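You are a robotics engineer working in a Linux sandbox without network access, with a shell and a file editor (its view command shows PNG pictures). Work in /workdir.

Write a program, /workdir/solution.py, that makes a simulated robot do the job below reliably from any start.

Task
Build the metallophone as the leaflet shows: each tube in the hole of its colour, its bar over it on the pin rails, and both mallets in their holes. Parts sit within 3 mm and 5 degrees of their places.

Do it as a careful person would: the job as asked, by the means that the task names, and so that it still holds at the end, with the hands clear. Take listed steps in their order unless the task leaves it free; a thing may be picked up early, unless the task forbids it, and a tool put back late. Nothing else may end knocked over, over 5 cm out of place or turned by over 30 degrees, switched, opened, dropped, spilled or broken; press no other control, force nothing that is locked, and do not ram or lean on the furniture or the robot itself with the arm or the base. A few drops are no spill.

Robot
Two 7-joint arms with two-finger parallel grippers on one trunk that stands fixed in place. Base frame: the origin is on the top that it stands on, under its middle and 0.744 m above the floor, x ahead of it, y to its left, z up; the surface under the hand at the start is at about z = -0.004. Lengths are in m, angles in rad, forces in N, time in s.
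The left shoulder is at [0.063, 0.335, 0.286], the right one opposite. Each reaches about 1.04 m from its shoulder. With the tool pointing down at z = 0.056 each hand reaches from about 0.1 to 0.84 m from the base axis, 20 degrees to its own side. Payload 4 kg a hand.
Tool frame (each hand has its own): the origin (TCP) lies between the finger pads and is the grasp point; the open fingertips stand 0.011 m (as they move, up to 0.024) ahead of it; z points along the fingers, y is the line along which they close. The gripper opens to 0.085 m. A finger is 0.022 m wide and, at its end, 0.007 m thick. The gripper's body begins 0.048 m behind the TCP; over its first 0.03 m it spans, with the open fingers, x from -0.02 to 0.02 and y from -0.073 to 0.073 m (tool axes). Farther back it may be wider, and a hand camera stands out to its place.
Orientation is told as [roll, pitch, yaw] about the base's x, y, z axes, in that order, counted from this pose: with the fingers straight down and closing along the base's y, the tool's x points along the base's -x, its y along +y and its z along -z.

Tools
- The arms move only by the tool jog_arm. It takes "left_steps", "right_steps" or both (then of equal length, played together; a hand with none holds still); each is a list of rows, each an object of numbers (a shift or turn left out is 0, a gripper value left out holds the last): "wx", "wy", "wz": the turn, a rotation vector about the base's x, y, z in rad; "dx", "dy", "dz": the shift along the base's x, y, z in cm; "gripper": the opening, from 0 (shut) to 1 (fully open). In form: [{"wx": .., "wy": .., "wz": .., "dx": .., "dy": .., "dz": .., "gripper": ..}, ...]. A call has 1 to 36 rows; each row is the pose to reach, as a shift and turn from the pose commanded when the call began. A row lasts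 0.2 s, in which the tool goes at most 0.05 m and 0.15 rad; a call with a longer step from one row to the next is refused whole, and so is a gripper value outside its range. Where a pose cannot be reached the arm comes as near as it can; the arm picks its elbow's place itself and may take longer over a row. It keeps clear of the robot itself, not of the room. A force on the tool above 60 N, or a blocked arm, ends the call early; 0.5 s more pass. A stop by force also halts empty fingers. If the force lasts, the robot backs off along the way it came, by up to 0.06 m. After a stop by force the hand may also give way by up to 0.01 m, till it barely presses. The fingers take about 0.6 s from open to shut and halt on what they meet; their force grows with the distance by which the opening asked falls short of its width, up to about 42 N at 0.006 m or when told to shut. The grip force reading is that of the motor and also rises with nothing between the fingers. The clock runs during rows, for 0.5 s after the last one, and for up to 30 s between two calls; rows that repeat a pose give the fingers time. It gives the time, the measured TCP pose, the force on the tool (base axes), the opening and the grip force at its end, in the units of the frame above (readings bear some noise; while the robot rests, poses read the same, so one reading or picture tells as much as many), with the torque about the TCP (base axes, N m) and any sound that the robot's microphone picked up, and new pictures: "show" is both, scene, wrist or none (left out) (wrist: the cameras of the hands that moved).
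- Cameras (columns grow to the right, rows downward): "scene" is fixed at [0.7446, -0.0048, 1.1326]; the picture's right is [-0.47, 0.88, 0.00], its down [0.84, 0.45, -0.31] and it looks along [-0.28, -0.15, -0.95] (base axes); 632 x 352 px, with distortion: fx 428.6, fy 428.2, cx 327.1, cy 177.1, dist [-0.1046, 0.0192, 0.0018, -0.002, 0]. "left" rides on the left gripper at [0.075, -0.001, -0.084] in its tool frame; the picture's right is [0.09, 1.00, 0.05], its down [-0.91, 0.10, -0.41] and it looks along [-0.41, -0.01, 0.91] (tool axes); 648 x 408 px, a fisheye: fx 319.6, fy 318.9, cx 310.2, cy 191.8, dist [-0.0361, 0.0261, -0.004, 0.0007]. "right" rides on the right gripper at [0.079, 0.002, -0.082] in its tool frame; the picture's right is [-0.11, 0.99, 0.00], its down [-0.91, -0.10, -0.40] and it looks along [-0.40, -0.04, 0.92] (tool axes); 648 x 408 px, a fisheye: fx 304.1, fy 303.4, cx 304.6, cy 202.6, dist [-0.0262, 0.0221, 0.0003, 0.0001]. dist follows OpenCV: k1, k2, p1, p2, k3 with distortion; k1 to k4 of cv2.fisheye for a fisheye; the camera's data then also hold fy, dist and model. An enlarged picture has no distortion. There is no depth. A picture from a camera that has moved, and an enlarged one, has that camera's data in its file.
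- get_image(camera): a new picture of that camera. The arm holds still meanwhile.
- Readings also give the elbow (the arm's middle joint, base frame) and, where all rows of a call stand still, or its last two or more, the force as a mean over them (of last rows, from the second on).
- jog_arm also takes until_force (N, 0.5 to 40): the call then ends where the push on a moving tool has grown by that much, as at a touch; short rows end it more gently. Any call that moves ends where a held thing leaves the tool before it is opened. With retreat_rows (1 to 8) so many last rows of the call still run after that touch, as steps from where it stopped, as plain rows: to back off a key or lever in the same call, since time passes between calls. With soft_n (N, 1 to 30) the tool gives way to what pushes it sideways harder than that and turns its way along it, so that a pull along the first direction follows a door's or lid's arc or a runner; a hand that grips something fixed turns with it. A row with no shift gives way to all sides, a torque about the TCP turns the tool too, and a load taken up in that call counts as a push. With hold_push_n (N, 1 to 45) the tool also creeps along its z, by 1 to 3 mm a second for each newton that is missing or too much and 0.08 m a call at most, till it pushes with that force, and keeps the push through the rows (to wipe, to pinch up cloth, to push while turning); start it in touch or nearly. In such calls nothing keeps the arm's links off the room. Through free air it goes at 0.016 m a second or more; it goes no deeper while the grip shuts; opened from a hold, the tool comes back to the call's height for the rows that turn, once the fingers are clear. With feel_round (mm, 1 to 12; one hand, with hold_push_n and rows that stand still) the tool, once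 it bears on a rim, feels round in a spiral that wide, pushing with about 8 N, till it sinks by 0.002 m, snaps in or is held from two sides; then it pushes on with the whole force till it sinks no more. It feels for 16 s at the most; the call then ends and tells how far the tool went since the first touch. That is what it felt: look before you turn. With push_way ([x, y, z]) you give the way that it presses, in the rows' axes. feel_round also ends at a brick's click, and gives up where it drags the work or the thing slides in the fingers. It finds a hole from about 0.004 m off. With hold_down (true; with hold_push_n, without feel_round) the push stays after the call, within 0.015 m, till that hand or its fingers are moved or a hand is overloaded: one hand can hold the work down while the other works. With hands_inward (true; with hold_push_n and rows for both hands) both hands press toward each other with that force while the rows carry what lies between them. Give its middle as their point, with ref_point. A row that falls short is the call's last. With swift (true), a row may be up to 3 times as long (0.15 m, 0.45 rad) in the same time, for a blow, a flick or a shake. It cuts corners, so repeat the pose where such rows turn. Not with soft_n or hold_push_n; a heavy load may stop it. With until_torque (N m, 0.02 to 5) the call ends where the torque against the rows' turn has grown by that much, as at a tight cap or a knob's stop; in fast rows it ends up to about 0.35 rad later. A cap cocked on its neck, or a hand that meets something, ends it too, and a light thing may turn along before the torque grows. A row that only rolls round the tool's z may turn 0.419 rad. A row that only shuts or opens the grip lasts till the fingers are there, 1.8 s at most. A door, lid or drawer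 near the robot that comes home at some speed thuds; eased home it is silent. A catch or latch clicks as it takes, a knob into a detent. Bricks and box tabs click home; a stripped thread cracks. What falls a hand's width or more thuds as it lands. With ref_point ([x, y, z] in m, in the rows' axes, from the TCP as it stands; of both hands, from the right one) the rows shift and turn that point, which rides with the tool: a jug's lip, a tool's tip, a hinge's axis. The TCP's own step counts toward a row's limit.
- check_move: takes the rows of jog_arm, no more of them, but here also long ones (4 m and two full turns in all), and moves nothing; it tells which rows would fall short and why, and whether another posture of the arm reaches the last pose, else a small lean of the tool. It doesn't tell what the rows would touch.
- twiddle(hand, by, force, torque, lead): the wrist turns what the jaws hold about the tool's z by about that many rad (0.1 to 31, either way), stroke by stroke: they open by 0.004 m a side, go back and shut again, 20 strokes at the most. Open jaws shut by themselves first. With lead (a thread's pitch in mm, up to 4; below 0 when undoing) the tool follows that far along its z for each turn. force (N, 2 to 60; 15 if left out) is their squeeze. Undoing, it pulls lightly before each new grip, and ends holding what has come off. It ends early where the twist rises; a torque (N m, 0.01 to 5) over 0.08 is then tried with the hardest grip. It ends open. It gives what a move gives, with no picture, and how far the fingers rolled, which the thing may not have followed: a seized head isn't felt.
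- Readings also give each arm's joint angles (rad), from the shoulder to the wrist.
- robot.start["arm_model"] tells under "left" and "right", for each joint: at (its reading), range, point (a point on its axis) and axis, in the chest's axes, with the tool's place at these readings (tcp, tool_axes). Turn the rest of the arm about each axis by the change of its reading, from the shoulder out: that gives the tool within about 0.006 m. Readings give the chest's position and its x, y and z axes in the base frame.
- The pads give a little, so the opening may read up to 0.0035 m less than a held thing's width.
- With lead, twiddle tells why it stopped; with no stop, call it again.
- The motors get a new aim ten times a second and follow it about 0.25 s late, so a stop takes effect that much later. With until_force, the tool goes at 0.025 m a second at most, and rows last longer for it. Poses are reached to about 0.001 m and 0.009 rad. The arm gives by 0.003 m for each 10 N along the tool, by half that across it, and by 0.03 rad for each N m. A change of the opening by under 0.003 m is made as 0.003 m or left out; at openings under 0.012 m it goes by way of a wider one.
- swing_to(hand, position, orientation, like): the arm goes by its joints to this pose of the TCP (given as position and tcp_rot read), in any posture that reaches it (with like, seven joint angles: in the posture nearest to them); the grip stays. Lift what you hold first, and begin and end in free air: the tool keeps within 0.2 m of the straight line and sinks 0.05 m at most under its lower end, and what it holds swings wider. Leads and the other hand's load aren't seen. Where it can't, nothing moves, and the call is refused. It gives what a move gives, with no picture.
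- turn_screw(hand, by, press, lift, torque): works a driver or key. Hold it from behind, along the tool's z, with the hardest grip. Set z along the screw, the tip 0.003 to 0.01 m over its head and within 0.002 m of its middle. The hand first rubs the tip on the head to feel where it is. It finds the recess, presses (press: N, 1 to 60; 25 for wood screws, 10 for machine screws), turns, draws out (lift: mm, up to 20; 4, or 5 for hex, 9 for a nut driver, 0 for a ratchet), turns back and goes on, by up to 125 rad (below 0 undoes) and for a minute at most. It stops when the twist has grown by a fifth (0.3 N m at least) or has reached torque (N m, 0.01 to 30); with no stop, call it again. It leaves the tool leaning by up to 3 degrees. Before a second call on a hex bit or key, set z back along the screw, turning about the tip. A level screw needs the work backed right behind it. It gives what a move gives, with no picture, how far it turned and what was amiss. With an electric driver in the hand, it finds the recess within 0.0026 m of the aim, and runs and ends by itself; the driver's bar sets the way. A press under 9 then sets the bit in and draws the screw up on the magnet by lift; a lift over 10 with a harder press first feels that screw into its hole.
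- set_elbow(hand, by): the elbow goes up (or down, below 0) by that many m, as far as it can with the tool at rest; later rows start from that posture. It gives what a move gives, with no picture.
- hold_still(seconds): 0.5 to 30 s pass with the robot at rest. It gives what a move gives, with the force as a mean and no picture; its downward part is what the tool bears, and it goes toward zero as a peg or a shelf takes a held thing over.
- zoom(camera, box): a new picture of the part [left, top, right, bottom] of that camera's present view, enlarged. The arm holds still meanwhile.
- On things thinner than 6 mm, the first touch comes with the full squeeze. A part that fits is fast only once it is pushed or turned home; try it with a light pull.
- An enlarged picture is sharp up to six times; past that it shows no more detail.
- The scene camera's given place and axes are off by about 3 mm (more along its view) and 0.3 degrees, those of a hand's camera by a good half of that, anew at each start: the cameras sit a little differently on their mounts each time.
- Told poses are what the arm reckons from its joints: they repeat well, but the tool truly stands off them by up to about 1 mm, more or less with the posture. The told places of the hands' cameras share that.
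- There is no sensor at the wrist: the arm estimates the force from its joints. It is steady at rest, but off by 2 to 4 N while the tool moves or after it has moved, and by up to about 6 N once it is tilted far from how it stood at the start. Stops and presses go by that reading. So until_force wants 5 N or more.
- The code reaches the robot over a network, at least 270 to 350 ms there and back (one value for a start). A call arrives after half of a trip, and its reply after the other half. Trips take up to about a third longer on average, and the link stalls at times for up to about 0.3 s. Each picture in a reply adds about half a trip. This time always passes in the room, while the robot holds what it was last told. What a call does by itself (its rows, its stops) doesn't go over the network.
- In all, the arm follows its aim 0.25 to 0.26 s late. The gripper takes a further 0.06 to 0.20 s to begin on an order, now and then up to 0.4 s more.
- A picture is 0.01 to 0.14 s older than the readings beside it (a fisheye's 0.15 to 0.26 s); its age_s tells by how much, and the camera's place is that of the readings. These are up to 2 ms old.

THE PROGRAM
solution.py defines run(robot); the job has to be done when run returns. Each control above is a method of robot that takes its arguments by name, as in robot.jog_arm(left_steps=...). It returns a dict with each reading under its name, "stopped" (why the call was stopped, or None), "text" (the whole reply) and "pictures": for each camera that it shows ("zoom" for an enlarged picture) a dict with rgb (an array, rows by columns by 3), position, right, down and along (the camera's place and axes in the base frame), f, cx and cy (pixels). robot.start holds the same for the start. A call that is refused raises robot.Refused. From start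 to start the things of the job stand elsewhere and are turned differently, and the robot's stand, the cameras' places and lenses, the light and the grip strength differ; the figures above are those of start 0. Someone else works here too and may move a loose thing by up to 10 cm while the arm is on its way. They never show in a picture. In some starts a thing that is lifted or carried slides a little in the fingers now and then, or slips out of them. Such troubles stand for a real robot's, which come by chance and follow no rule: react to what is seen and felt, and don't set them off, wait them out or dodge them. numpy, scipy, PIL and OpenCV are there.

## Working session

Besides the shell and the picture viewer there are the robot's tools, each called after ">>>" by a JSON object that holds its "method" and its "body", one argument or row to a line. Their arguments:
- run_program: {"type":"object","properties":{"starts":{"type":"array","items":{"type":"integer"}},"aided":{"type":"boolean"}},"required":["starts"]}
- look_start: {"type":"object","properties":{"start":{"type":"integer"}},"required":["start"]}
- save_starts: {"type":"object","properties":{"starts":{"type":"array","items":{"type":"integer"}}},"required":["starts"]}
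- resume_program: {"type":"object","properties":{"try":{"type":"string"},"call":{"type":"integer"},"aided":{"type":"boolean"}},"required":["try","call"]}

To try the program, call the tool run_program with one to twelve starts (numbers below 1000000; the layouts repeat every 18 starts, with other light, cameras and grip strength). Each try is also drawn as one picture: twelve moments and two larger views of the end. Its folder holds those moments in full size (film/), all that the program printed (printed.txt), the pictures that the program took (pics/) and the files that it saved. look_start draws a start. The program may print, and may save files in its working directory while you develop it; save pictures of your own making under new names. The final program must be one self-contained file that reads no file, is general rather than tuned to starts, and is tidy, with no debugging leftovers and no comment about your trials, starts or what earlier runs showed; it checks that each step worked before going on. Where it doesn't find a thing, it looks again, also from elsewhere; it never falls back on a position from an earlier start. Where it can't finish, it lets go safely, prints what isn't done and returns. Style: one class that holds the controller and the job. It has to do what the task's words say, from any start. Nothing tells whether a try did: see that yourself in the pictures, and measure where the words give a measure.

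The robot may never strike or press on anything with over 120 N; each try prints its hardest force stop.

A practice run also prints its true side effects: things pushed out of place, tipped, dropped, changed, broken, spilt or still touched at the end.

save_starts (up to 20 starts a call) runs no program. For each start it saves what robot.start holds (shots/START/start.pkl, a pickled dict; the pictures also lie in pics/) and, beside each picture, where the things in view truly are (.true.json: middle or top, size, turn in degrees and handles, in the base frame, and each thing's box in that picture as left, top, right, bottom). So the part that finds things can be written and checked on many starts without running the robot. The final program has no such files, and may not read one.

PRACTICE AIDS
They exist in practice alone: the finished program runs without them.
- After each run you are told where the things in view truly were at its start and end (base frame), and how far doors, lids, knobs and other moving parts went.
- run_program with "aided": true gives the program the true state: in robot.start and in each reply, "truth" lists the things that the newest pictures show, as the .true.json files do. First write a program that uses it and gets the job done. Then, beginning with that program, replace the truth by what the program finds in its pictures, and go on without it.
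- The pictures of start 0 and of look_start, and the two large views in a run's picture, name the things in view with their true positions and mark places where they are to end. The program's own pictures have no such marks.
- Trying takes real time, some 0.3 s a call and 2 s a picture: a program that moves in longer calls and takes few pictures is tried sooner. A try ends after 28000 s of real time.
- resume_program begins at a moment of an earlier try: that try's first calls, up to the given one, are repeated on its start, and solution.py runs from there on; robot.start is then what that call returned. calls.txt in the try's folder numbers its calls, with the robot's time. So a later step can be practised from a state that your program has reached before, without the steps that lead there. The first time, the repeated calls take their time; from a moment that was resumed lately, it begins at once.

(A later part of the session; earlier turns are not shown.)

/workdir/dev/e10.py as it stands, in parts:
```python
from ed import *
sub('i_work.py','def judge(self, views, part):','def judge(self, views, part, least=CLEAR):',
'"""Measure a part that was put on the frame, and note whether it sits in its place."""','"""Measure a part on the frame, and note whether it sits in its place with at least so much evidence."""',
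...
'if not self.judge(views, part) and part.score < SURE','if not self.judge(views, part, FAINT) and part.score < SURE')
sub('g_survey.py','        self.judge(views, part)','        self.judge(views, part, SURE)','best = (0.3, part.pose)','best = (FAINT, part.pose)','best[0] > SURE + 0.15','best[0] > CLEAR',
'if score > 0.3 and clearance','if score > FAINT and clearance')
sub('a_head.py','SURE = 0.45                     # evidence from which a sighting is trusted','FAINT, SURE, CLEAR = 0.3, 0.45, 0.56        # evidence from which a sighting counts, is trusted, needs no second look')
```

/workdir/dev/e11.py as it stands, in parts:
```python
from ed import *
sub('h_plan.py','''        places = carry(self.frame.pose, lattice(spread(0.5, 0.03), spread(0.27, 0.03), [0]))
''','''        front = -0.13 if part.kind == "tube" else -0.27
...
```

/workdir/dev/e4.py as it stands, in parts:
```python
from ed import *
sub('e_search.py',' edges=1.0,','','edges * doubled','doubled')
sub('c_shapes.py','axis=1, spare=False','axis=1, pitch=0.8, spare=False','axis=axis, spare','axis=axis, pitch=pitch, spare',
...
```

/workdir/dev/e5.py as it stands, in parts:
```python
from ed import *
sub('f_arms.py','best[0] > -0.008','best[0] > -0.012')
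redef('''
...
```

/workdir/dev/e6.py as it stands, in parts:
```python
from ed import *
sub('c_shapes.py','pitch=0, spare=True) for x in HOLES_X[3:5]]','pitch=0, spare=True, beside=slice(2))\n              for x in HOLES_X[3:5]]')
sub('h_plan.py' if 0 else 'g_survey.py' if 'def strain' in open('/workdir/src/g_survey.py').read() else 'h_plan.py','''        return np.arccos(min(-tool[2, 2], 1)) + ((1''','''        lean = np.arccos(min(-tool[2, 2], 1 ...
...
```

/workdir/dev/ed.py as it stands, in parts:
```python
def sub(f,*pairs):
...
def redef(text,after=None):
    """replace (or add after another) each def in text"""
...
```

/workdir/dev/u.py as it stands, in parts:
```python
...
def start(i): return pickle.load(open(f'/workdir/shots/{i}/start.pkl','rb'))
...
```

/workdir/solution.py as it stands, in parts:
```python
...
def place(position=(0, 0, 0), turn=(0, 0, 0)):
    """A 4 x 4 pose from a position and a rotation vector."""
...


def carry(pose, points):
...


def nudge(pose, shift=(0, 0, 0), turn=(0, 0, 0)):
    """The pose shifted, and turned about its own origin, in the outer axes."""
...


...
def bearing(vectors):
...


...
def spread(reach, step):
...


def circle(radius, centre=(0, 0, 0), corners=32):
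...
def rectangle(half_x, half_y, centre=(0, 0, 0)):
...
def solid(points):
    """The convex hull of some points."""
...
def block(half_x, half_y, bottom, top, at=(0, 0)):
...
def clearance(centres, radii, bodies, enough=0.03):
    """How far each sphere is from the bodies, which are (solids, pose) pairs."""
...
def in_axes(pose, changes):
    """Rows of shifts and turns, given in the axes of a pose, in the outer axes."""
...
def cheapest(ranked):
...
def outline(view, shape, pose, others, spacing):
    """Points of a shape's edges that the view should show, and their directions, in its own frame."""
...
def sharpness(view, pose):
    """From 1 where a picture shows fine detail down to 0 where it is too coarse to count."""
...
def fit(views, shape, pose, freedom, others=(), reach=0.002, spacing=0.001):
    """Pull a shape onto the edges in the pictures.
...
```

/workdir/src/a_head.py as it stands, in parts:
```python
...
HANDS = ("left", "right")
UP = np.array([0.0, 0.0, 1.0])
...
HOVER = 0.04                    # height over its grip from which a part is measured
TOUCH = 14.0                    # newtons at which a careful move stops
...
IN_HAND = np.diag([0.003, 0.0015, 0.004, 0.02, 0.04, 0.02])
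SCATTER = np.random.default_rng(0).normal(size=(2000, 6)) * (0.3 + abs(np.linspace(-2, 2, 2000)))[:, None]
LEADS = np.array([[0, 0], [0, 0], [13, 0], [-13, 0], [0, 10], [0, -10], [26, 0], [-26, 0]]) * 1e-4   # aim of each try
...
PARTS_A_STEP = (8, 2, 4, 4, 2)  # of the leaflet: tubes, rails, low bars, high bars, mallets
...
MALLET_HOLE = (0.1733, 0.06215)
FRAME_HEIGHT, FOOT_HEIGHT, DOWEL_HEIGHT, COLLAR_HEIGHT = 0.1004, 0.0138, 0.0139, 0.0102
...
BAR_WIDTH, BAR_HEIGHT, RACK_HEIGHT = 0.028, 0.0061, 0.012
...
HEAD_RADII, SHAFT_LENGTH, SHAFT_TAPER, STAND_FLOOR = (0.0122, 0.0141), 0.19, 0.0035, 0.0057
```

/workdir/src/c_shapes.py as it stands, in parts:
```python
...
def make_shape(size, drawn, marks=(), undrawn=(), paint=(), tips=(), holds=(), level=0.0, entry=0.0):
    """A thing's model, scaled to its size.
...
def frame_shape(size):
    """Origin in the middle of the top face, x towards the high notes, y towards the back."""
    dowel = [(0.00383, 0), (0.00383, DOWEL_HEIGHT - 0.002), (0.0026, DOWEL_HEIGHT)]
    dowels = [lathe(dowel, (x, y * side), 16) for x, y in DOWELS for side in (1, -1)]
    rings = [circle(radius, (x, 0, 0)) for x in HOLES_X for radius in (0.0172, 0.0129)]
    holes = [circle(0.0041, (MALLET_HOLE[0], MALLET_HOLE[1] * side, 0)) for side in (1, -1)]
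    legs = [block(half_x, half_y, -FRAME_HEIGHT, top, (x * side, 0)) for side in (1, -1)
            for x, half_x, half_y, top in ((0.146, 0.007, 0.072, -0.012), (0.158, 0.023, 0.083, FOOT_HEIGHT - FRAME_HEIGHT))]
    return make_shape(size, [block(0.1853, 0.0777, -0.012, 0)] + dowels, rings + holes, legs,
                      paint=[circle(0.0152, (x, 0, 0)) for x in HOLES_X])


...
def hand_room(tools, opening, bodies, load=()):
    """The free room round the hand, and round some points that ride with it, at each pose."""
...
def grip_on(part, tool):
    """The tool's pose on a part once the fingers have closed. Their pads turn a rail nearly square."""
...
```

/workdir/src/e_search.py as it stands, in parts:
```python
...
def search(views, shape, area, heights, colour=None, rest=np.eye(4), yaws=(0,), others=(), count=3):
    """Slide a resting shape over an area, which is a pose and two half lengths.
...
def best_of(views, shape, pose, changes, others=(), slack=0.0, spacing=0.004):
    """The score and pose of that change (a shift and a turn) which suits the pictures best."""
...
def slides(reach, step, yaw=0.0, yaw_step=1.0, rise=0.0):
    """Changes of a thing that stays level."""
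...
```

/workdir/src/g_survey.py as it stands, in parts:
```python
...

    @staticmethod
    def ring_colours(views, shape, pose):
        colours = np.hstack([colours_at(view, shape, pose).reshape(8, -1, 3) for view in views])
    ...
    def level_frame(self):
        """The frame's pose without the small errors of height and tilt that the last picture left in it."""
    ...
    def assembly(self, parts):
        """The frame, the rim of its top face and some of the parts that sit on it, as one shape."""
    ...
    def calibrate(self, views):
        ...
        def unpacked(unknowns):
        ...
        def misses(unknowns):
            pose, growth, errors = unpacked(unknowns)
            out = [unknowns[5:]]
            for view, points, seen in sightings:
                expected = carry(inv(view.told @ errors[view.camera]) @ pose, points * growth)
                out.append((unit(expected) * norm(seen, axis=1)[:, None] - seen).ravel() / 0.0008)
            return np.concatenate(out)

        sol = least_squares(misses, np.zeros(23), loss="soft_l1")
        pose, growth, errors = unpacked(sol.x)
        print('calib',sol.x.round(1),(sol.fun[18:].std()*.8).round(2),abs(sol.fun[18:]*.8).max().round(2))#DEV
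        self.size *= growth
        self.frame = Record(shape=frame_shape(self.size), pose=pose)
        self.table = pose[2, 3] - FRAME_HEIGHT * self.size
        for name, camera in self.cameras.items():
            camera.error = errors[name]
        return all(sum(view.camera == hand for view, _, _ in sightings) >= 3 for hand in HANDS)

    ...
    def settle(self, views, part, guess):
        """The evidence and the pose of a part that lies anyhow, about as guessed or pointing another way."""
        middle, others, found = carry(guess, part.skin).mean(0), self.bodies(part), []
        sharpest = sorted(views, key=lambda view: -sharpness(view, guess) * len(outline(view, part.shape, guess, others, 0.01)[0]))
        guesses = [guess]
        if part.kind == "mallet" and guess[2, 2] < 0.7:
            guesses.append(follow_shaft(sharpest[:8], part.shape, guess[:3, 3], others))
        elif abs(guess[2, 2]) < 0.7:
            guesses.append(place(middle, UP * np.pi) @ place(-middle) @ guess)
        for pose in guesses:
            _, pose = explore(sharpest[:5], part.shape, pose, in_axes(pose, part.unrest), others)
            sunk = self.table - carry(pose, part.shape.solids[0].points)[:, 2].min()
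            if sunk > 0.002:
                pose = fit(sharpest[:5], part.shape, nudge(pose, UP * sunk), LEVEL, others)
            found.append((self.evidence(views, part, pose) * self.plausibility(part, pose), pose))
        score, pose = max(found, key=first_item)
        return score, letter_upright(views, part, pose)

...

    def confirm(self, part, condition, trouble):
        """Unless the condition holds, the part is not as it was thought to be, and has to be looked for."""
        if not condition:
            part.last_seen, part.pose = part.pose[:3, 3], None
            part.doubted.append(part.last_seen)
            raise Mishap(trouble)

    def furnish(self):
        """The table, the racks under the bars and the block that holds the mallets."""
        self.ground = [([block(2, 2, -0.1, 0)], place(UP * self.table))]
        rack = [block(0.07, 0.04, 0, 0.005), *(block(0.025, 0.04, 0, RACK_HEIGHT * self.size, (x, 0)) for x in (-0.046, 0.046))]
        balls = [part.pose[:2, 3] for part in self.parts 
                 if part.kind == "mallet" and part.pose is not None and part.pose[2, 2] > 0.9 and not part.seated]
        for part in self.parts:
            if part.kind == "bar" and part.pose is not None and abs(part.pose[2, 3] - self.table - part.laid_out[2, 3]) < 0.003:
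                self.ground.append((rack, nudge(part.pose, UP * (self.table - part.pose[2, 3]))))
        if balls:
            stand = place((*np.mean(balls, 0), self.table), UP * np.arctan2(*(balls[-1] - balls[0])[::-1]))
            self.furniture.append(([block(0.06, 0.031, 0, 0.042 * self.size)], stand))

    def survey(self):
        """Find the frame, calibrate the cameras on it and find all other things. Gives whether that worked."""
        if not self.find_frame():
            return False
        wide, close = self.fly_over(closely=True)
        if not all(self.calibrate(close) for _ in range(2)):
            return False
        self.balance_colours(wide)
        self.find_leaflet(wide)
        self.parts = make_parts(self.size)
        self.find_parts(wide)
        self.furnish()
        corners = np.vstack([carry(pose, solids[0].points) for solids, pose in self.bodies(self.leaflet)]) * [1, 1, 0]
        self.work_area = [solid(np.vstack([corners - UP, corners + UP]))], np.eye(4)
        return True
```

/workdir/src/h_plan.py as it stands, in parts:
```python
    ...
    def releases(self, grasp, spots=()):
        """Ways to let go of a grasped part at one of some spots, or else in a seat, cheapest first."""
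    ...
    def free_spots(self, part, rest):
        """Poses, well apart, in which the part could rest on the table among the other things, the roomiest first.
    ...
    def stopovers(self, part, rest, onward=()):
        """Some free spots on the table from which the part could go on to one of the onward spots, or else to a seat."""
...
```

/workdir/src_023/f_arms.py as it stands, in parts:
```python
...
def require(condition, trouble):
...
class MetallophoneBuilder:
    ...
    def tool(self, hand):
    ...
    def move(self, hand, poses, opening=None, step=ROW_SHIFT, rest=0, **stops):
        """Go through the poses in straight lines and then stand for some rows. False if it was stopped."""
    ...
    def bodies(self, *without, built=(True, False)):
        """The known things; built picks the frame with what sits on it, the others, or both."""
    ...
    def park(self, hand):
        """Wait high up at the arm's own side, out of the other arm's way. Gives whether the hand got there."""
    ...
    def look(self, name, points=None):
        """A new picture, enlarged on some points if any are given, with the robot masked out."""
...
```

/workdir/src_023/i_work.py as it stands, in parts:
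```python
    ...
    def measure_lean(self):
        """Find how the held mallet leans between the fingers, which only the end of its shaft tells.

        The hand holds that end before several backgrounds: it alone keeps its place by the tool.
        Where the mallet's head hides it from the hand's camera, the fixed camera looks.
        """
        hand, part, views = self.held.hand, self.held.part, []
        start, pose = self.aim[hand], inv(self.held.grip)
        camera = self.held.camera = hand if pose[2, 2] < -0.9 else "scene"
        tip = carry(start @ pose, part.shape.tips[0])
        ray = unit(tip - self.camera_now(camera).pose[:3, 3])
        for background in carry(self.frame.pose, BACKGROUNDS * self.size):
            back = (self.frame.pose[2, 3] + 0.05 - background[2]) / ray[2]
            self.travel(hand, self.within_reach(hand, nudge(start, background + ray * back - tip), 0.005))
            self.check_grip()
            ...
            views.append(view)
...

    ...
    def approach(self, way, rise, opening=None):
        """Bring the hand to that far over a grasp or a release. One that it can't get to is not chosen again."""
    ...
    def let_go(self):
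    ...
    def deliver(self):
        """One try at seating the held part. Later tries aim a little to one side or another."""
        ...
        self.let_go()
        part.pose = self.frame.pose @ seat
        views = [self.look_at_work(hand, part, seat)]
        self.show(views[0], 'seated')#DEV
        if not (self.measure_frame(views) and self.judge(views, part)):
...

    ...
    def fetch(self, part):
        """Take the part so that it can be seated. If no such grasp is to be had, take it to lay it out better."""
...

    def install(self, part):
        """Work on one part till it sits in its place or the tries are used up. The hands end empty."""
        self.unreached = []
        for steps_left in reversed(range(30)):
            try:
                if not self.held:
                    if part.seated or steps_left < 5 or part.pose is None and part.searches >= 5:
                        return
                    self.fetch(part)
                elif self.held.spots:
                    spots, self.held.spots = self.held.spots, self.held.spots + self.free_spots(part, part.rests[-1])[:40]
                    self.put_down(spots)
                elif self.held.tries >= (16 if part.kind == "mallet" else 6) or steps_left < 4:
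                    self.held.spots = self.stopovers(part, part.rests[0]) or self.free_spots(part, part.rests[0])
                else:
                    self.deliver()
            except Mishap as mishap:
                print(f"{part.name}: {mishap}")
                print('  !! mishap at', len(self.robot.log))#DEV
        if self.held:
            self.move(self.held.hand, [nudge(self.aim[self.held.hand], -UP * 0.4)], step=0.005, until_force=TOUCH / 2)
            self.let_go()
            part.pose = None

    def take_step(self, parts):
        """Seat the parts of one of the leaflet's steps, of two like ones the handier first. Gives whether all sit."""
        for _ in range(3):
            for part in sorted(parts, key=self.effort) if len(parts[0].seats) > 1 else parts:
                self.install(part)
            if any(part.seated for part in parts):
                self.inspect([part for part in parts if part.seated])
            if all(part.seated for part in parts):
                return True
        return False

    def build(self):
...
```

```bash
cd /workdir; awk 'length>120 && !/#DEV/ {print substr(FILENAME,5,1) ":" $0}' src/*.py
```

```text
c:            for x, half_x, half_y, top in ((0.146, 0.007, 0.072, -0.012), (0.158, 0.023, 0.083, FOOT_HEIGHT - FRAME_HEIGHT))]
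c:        core = np.linspace(0, 0.85 * shape.tips[0], 20) if is_round else np.outer(spread(0.9, 0.05), [spans[0, 1], 0, 0])
c:                      laid_out=place(UP * height * size), rests=[place(UP * z * size, (roll, 0, 0)) for z, roll in rests],
c:                      pose=None, score=0.0, seated=False, seat=None, disturbed=False, last_seen=None, doubted=[], searches=0)
c:    in_holes = [(MALLET_HOLE[0], MALLET_HOLE[1] * side, SHAFT_LENGTH + FOOT_HEIGHT - FRAME_HEIGHT, 0) for side in (1, -1)]
e:            best = max(best, *(fit(views, shape, poses[at], freedom, others, 0.0015, 0.003) for at in likeliest), key=merit)
e:    """The pose of a fallen mallet whose head is at a known place. Its shaft may point anywhere, and lean on something."""
e:    return max((best_of(views, shape, pose, in_axes(pose, turns), others, 0.0015, 0.008) for pose in level), key=first_item)[1]
e:    """The pose of a held mallet by the tool, from views whose poses are told by the tool too. It may have slid so far."""
f:        return clearance(links[..., :3], links[..., 3], self.bodies(without) + [self.pole, self.arms[hand].neighbour]).min(1)
f:            climbs = [[nudge(end, UP * rise) for rise in np.arange(0, height - end[2, 3], 0.02)] for end in (start, goal)]
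g:        return place((*self.frame.pose[:2, 3], self.table + FRAME_HEIGHT * self.size), UP * bearing(self.frame.pose[:3, 0]))
g:        shape, seated = self.frame.shape, [solid(carry(part.seat, one.points)) for part in parts for one in part.shape.drawn]
g:        old, whole = self.level_frame(), self.assembly([part for part in self.parts if part.seated and part.kind != "mallet"])
g:                                   slides(0.012, 0.002, 0.02, 0.01), slack=0.002, spacing=0.008)[1] for _, pose in found]
g:        edge, behind = make_shape(1, [], [rectangle(0.2, 0.0005)], level=0.002), (self.frame.pose @ place((0, 0.22, 0)), 0.7, 0.2)
g:        sharpest = sorted(views, key=lambda view: -sharpness(view, guess) * len(outline(view, part.shape, guess, others, 0.01)[0]))
g:        rack = [block(0.07, 0.04, 0, 0.005), *(block(0.025, 0.04, 0, RACK_HEIGHT * self.size, (x, 0)) for x in (-0.046, 0.046))]
g:            if part.kind == "bar" and part.pose is not None and abs(part.pose[2, 3] - self.table - part.laid_out[2, 3]) < 0.003:
h:        """Costs and ways in which a hand might take the part as it lies; if need be less deep, off centre or less open."""
h:        """The tool's poses that put a grasped part at one of some spots or else in a seat, and whether they turn it round."""
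h:            on_table, on_rack = (hand_room([grasp.tool], grasp.opening, low)[0] < 0.0008 for low in (self.ground[:1], self.ground))
h:        """Some free spots on the table from which the part could go on to one of the onward spots, or else to a seat."""
h:        return spots + [spot @ place(UP * 0.0024, (roll, 0, 0)) for spot in spots for roll in (-0.4, 0.4) if part.kind == "rail"]
h:        """A grasp that seats the part, or else one that lays it out for that, or else one that moves it into the open."""
i:            view = self.look(camera, carry(self.tool(hand) @ pose, np.vstack([part.skin, circle(0.05, part.shape.tips[0])])))
i:        freedom = in_axes(expected, np.diag([0, 0, 0.004, 0, 0, 0])) if part.kind == "mallet" else in_axes(tool, self.held.play)
i:        return self.look(camera, np.vstack([carry(part.pose, part.skin), carry(self.frame.pose, circle(0.06, (*seat[:2, 3], 0)))]))
i:        part.seated = bool(part.score > least and norm(off[:, :2], axis=1).max() < 0.003 and abs(off[:, 2]).max() < 0.004
i:        self.held = Record(hand=hand, part=part, grip=grip_on(part, tool), width=grasp.width, opening=self.opening(hand),
i:                           play=IN_HAND + np.diag([0, 0, 0, 0.2 * abs(tool[2, 1]), 0, 0]), camera=hand, tries=0, spots=grasp.spots)
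i:            poses = [nudge(pose, wiggle * way, UP * twist * way[0]) for way in circle(1, corners=6)] * 2 if wiggle else []
i:                    spots, self.held.spots = self.held.spots, self.held.spots + self.free_spots(part, part.rests[-1])[:40]
```

```bash
cd /workdir/dev; python3 - <<'E'
from ed import *
sub('c_shapes.py','''    legs = [block(half_x, half_y, -FRAME_HEIGHT, top, (x * side, 0)) for side in (1, -1)
            for x, half_x, half_y, top in ((0.146, 0.007, 0.072, -0.012), (0.158, 0.023, 0.083, FOOT_HEIGHT - FRAME_HEIGHT))]
''','''    leg, foot = (0.146, 0.007, 0.072, -0.012), (0.158, 0.023, 0.083, FOOT_HEIGHT - FRAME_HEIGHT)
    legs = [block(half_x, half_y, -FRAME_HEIGHT, top, (x * side, 0))
            for side in (1, -1) for x, half_x, half_y, top in (leg, foot)]
''','''        core = np.linspace(0, 0.85 * shape.tips[0], 20) if is_round else np.outer(spread(0.9, 0.05), [spans[0, 1], 0, 0])
''','''        core = (np.linspace(0, 0.85 * shape.tips[0], 20) if is_round
                else np.outer(spread(0.9, 0.05), [spans[0, 1], 0, 0]))
''','''laid_out=place(UP * height * size), rests=''','''laid_out=place(UP * height * size),
                      rests=''','''seated=False, seat=None, disturbed=False''','''seated=False, seat=None,
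                      disturbed=False''','''    in_holes = [(MALLET_HOLE[0], MALLET_HOLE[1] * side, SHAFT_LENGTH + FOOT_HEIGHT - FRAME_HEIGHT, 0) for side in (1, -1)]
''','''    on_foot = SHAFT_LENGTH + FOOT_HEIGHT - FRAME_HEIGHT
    in_holes = [(MALLET_HOLE[0], MALLET_HOLE[1] * side, on_foot, 0) for side in (1, -1)]
''')
sub('e_search.py','''            best = max(best, *(fit(views, shape, poses[at], freedom, others, 0.0015, 0.003) for at in likeliest), key=merit)
''','''            fitted = [fit(views, shape, poses[at], freedom, others, 0.0015, 0.003) for at in likeliest]
            best = max(best, *fitted, key=merit)
''','''"""The pose of a fallen mallet whose head is at a known place. Its shaft may point anywhere, and lean on something."""''',
'''"""The pose of a fallen mallet whose head has been found. Its shaft may point anywhere, and lean on something."""''',
'''    return max((best_of(views, shape, pose, in_axes(pose, turns), others, 0.0015, 0.008) for pose in level), key=first_item)[1]
''','''    found = [best_of(views, shape, pose, in_axes(pose, turns), others, 0.0015, 0.008) for pose in level]
    return max(found, key=first_item)[1]
''','''"""The pose of a held mallet by the tool, from views whose poses are told by the tool too. It may have slid so far."""''',
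'''"""The pose of a held mallet, which may have slid so far. It and the views' poses are in the tool's frame."""''')
sub('f_arms.py','''        return clearance(links[..., :3], links[..., 3], self.bodies(without) + [self.pole, self.arms[hand].neighbour]).min(1)
''','''        bodies = self.bodies(without) + [self.pole, self.arms[hand].neighbour]
        return clearance(links[..., :3], links[..., 3], bodies).min(1)
''','''np.arange(0, height - end[2, 3], 0.02)] for end in (start, goal)]''','''np.arange(0, height - end[2, 3], 0.02)]
                      for end in (start, goal)]''')
sub('g_survey.py','''        return place((*self.frame.pose[:2, 3], self.table + FRAME_HEIGHT * self.size), UP * bearing(self.frame.pose[:3, 0]))
''','''        pose = self.frame.pose
        return place((*pose[:2, 3], self.table + FRAME_HEIGHT * self.size), UP * bearing(pose[:3, 0]))
''','''        shape, seated = self.frame.shape, [solid(carry(part.seat, one.points)) for part in parts for one in part.shape.drawn]
''','''        shape = self.frame.shape
        seated = [solid(carry(part.seat, one.points)) for part in parts for one in part.shape.drawn]
''','''        old, whole = self.level_frame(), self.assembly([part for part in self.parts if part.seated and part.kind != "mallet"])
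        found = search(views, whole, (old, 0.14, 0.14), [old[2, 3]], yaws=spread(0.7, 0.02), count=1)
        found += search(views, whole, (old, 0.14, 0.14), [old[2, 3] + 0.015], yaws=spread(0.7, 0.02), count=1)
        guesses = [old] + [best_of(views, whole, nudge(pose, UP * (old[2, 3] - pose[2, 3])),
                                   slides(0.012, 0.002, 0.02, 0.01), slack=0.002, spacing=0.008)[1] for _, pose in found]
''','''        whole = self.assembly([part for part in self.parts if part.seated and part.kind != "mallet"])
        guesses = [old := self.level_frame()]
        for rise in (0, 0.015):
            (_, pose), = search(views, whole, (old, 0.14, 0.14), [old[2, 3] + rise], yaws=spread(0.7, 0.02), count=1)
            guesses.append(best_of(views, whole, nudge(pose, -UP * rise), slides(0.012, 0.002, 0.02, 0.01),
                                   slack=0.002, spacing=0.008)[1])
''','''        edge, behind = make_shape(1, [], [rectangle(0.2, 0.0005)], level=0.002), (self.frame.pose @ place((0, 0.22, 0)), 0.7, 0.2)
''','''        edge = make_shape(1, [], [rectangle(0.2, 0.0005)], level=0.002)
        behind = (self.frame.pose @ place((0, 0.22, 0)), 0.7, 0.2)
''','''        middle, others, found = carry(guess, part.skin).mean(0), self.bodies(part), []
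        sharpest = sorted(views, key=lambda view: -sharpness(view, guess) * len(outline(view, part.shape, guess, others, 0.01)[0]))
        guesses = [guess]
''','''        def detail(view):
            return sharpness(view, guess) * len(outline(view, part.shape, guess, others, 0.01)[0])

        middle, others = carry(guess, part.skin).mean(0), self.bodies(part)
        sharpest, guesses, found = sorted(views, key=detail, reverse=True), [guess], []
''','''        sol = least_squares(misses, np.zeros(23), loss="soft_l1")
        pose, growth, errors = unpacked(sol.x)
        print('calib',sol.x.round(1),(sol.fun[18:].std()*.8).round(2),abs(sol.fun[18:]*.8).max().round(2))#DEV
''','''        pose, growth, errors = unpacked(least_squares(misses, np.zeros(5 + 6 * len(self.cameras)), loss="soft_l1").x)
''','''    def confirm(self, part, condition, trouble):''','''    @staticmethod
    def confirm(part, condition, trouble):''')
redef('''
    def furnish(self):
        """The table, the racks under the bars, the block that holds the mallets, and the area that the kit takes up."""
        found = [part for part in self.parts if part.pose is not None]
        bars = [part.pose for part in found if part.kind == "bar"]
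        heads = [part.pose[:2, 3] for part in found if part.kind == "mallet"]
        rack = [block(0.07, 0.04, 0, 0.005)]
        rack += [block(0.025, 0.04, 0, RACK_HEIGHT * self.size, (x, 0)) for x in (-0.046, 0.046)]
        self.ground = [([block(2, 2, -0.1, 0)], place(UP * self.table))]
        self.ground += [(rack, nudge(pose, UP * (self.table - pose[2, 3]))) for pose in bars]
        if heads:
            stand = place((*np.mean(heads, 0), self.table), UP * bearing(heads[-1] - heads[0]))
            self.furniture.append(([block(0.06, 0.031, 0, 0.042 * self.size)], stand))
        corners = np.vstack([carry(pose, solids[0].points) for solids, pose in self.bodies(self.leaflet)]) * [1, 1, 0]
        self.work_area = [solid(np.vstack([corners - UP, corners + UP]))], np.eye(4)
''')
sub('g_survey.py','''        self.furnish()
        corners = np.vstack([carry(pose, solids[0].points) for solids, pose in self.bodies(self.leaflet)]) * [1, 1, 0]
        self.work_area = [solid(np.vstack([corners - UP, corners + UP]))], np.eye(4)
''','''        self.furnish()
''')
sub('h_plan.py','Costs and ways in which a hand might take the part as it lies; if need be less deep, off centre or less open.',
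'Costs and ways to take the part as it lies; if need be less deep, off centre or less open.',
"The tool's poses that put a grasped part at one of some spots or else in a seat, and whether they turn it round.",
"Tool poses that put a grasped part at one of some spots, or else in a seat, and if they turn it round.",
'''            on_table, on_rack = (hand_room([grasp.tool], grasp.opening, low)[0] < 0.0008 for low in (self.ground[:1], self.ground))
''','''            on_table, on_rack = (hand_room([grasp.tool], grasp.opening, low)[0] < 0.0008
                                 for low in (self.ground[:1], self.ground))
''','''"""Some free spots on the table from which the part could go on to one of the onward spots, or else to a seat."""''',
'''"""Free spots on the table from which the part could go on to one of the onward spots, or else to a seat.

        A rail may also be let go on one of its lower edges, from where it tips upright.
        """''',
'''        return spots + [spot @ place(UP * 0.0024, (roll, 0, 0)) for spot in spots for roll in (-0.4, 0.4) if part.kind == "rail"]
''','''        rolls = (-0.4, 0.4) if part.kind == "rail" else ()
        return spots + [spot @ place(UP * 0.0024, (roll, 0, 0)) for spot in spots for roll in rolls]
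''','A grasp that seats the part, or else one that lays it out for that, or else one that moves it into the open.',
'A grasp that seats the part, else one that lays it out for that, else one that moves it into the open.')
sub('i_work.py','''            view = self.look(camera, carry(self.tool(hand) @ pose, np.vstack([part.skin, circle(0.05, part.shape.tips[0])])))
''','''            view = self.look(camera, carry(self.tool(hand) @ pose, span))
''','''        tip = carry(start @ pose, part.shape.tips[0])
''','''        tip, span = carry(start @ pose, part.shape.tips[0]), np.vstack([part.skin, circle(0.05, part.shape.tips[0])])
''','''        freedom = in_axes(expected, np.diag([0, 0, 0.004, 0, 0, 0])) if part.kind == "mallet" else in_axes(tool, self.held.play)
''','''        freedom = in_axes(expected, LENGTHWISE) if part.kind == "mallet" else in_axes(tool, self.held.play)
''','''        return self.look(camera, np.vstack([carry(part.pose, part.skin), carry(self.frame.pose, circle(0.06, (*seat[:2, 3], 0)))]))
''','''        around = carry(self.frame.pose, circle(0.06, (*seat[:2, 3], 0)))
        return self.look(camera, np.vstack([carry(part.pose, part.skin), around]))
''','''        part.seated = bool(part.score > least and norm(off[:, :2], axis=1).max() < 0.003 and abs(off[:, 2]).max() < 0.004
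                           and pose[2, 2] > np.cos(0.06))
''','''        part.seated = bool(part.score > least and norm(off[:, :2], axis=1).max() < 0.003
                           and abs(off[:, 2]).max() < 0.004 and pose[2, 2] > np.cos(0.06))
''','''        self.held = Record(hand=hand, part=part, grip=grip_on(part, tool), width=grasp.width, opening=self.opening(hand),
                           play=IN_HAND + np.diag([0, 0, 0, 0.2 * abs(tool[2, 1]), 0, 0]), camera=hand, tries=0, spots=grasp.spots)
''','''        self.held = Record(hand=hand, part=part, grip=grip_on(part, tool), width=grasp.width, spots=grasp.spots,
                           play=IN_HAND + np.diag([0, 0, 0, 0.2 * abs(tool[2, 1]), 0, 0]),
                           opening=self.opening(hand), camera=hand, tries=0)
''','''            poses = [nudge(pose, wiggle * way, UP * twist * way[0]) for way in circle(1, corners=6)] * 2 if wiggle else []
''','''            poses = [nudge(pose, wiggle * way, UP * twist * way[0]) for way in circle(1, corners=6) if wiggle] * 2
''')
sub('a_head.py','SCATTER = ','LENGTHWISE = np.diag([0, 0, 0.004, 0, 0, 0])\nSCATTER = ')
redef('''
    def put_down(self):
        """Set the held part down at one of the spots meant for it. Should that fail, any free spot will do."""
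        hand, part = self.held.hand, self.held.part
        try:
            release = cheapest(self.releases(self.held, self.held.spots))
            require(release, "there is no place to set it down")
            self.approach(release, HOVER)
        except Mishap:
            if self.held:
                self.held.spots = self.held.spots + self.free_spots(part, part.rests[-1])[:40]
            raise
        self.move(hand, [nudge(release.tool, UP * release.drop)], step=0.003, until_force=TOUCH / 2)
        part.pose, part.disturbed = release.tool @ inv(self.held.grip), True
        self.let_go()

    def abandon(self):
        """If a hand still holds a part, lower it gently till it rests on something, and let go."""
        if self.held:
            hand, self.held.part.pose = self.held.hand, None
            self.move(hand, [nudge(self.aim[hand], -UP * 0.5)], step=0.005, until_force=TOUCH / 2)
            self.let_go()
''')
redef('''
    def install(self, part):
        """Work on one part till it sits in its place or the tries are used up. The hands end empty."""
        self.unreached = []
        for steps_left in reversed(range(30)):
            try:
                if not self.held:
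                    if part.seated or steps_left < 5 or part.pose is None and part.searches >= 5:
                        break
                    self.fetch(part)
                elif self.held.spots:
                    self.put_down()
                elif self.held.tries >= (16 if part.kind == "mallet" else 6) or steps_left < 4:
                    self.held.spots = self.stopovers(part, part.rests[0]) or self.free_spots(part, part.rests[0])
                else:
                    self.deliver()
            except (Mishap, self.robot.Refused) as mishap:
                print(f"{part.name}: {mishap}")
                print('  !! mishap at', len(self.robot.log))#DEV
        self.abandon()

    def build(self):
        try:
            require(self.survey() or self.survey(), "the frame was not found")
            queue = iter(self.parts)
            for count in PARTS_A_STEP:
                require(self.take_step(list(islice(queue, count))), "a step of the leaflet could not be finished")
            print("The metallophone is built.")
        except (Mishap, self.robot.Refused) as mishap:
            self.abandon()
            missing = ", ".join(part.name for part in self.parts if not part.seated)
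            print(f"Not done: {mishap}. Not in place: {missing if self.parts else 'all parts'}.")
        for hand in HANDS:
            self.park(hand)
''')
s=open('/workdir/src/i_work.py').read().rstrip('\n')+'\n';open('/workdir/src/i_work.py','w').write(s)
E
./mk.sh final; awk 'length>120' ../solution.py; python3 - <<'E'
import re
s=open('/workdir/solution.py').read()
print([s[:m.start()].count('\n') for m in re.finditer(r'\n\n\n\n|\n\n\n    ',s)])
E
tail -8 ../solution.py; ./mk.sh
```

```text
1880 solution.py
[]
            missing = ", ".join(part.name for part in self.parts if not part.seated)
            print(f"Not done: {mishap}. Not in place: {missing if self.parts else 'all parts'}.")
        for hand in HANDS:
            self.park(hand)


def run(robot):
    MetallophoneBuilder(robot).build()
1955 solution.py
```

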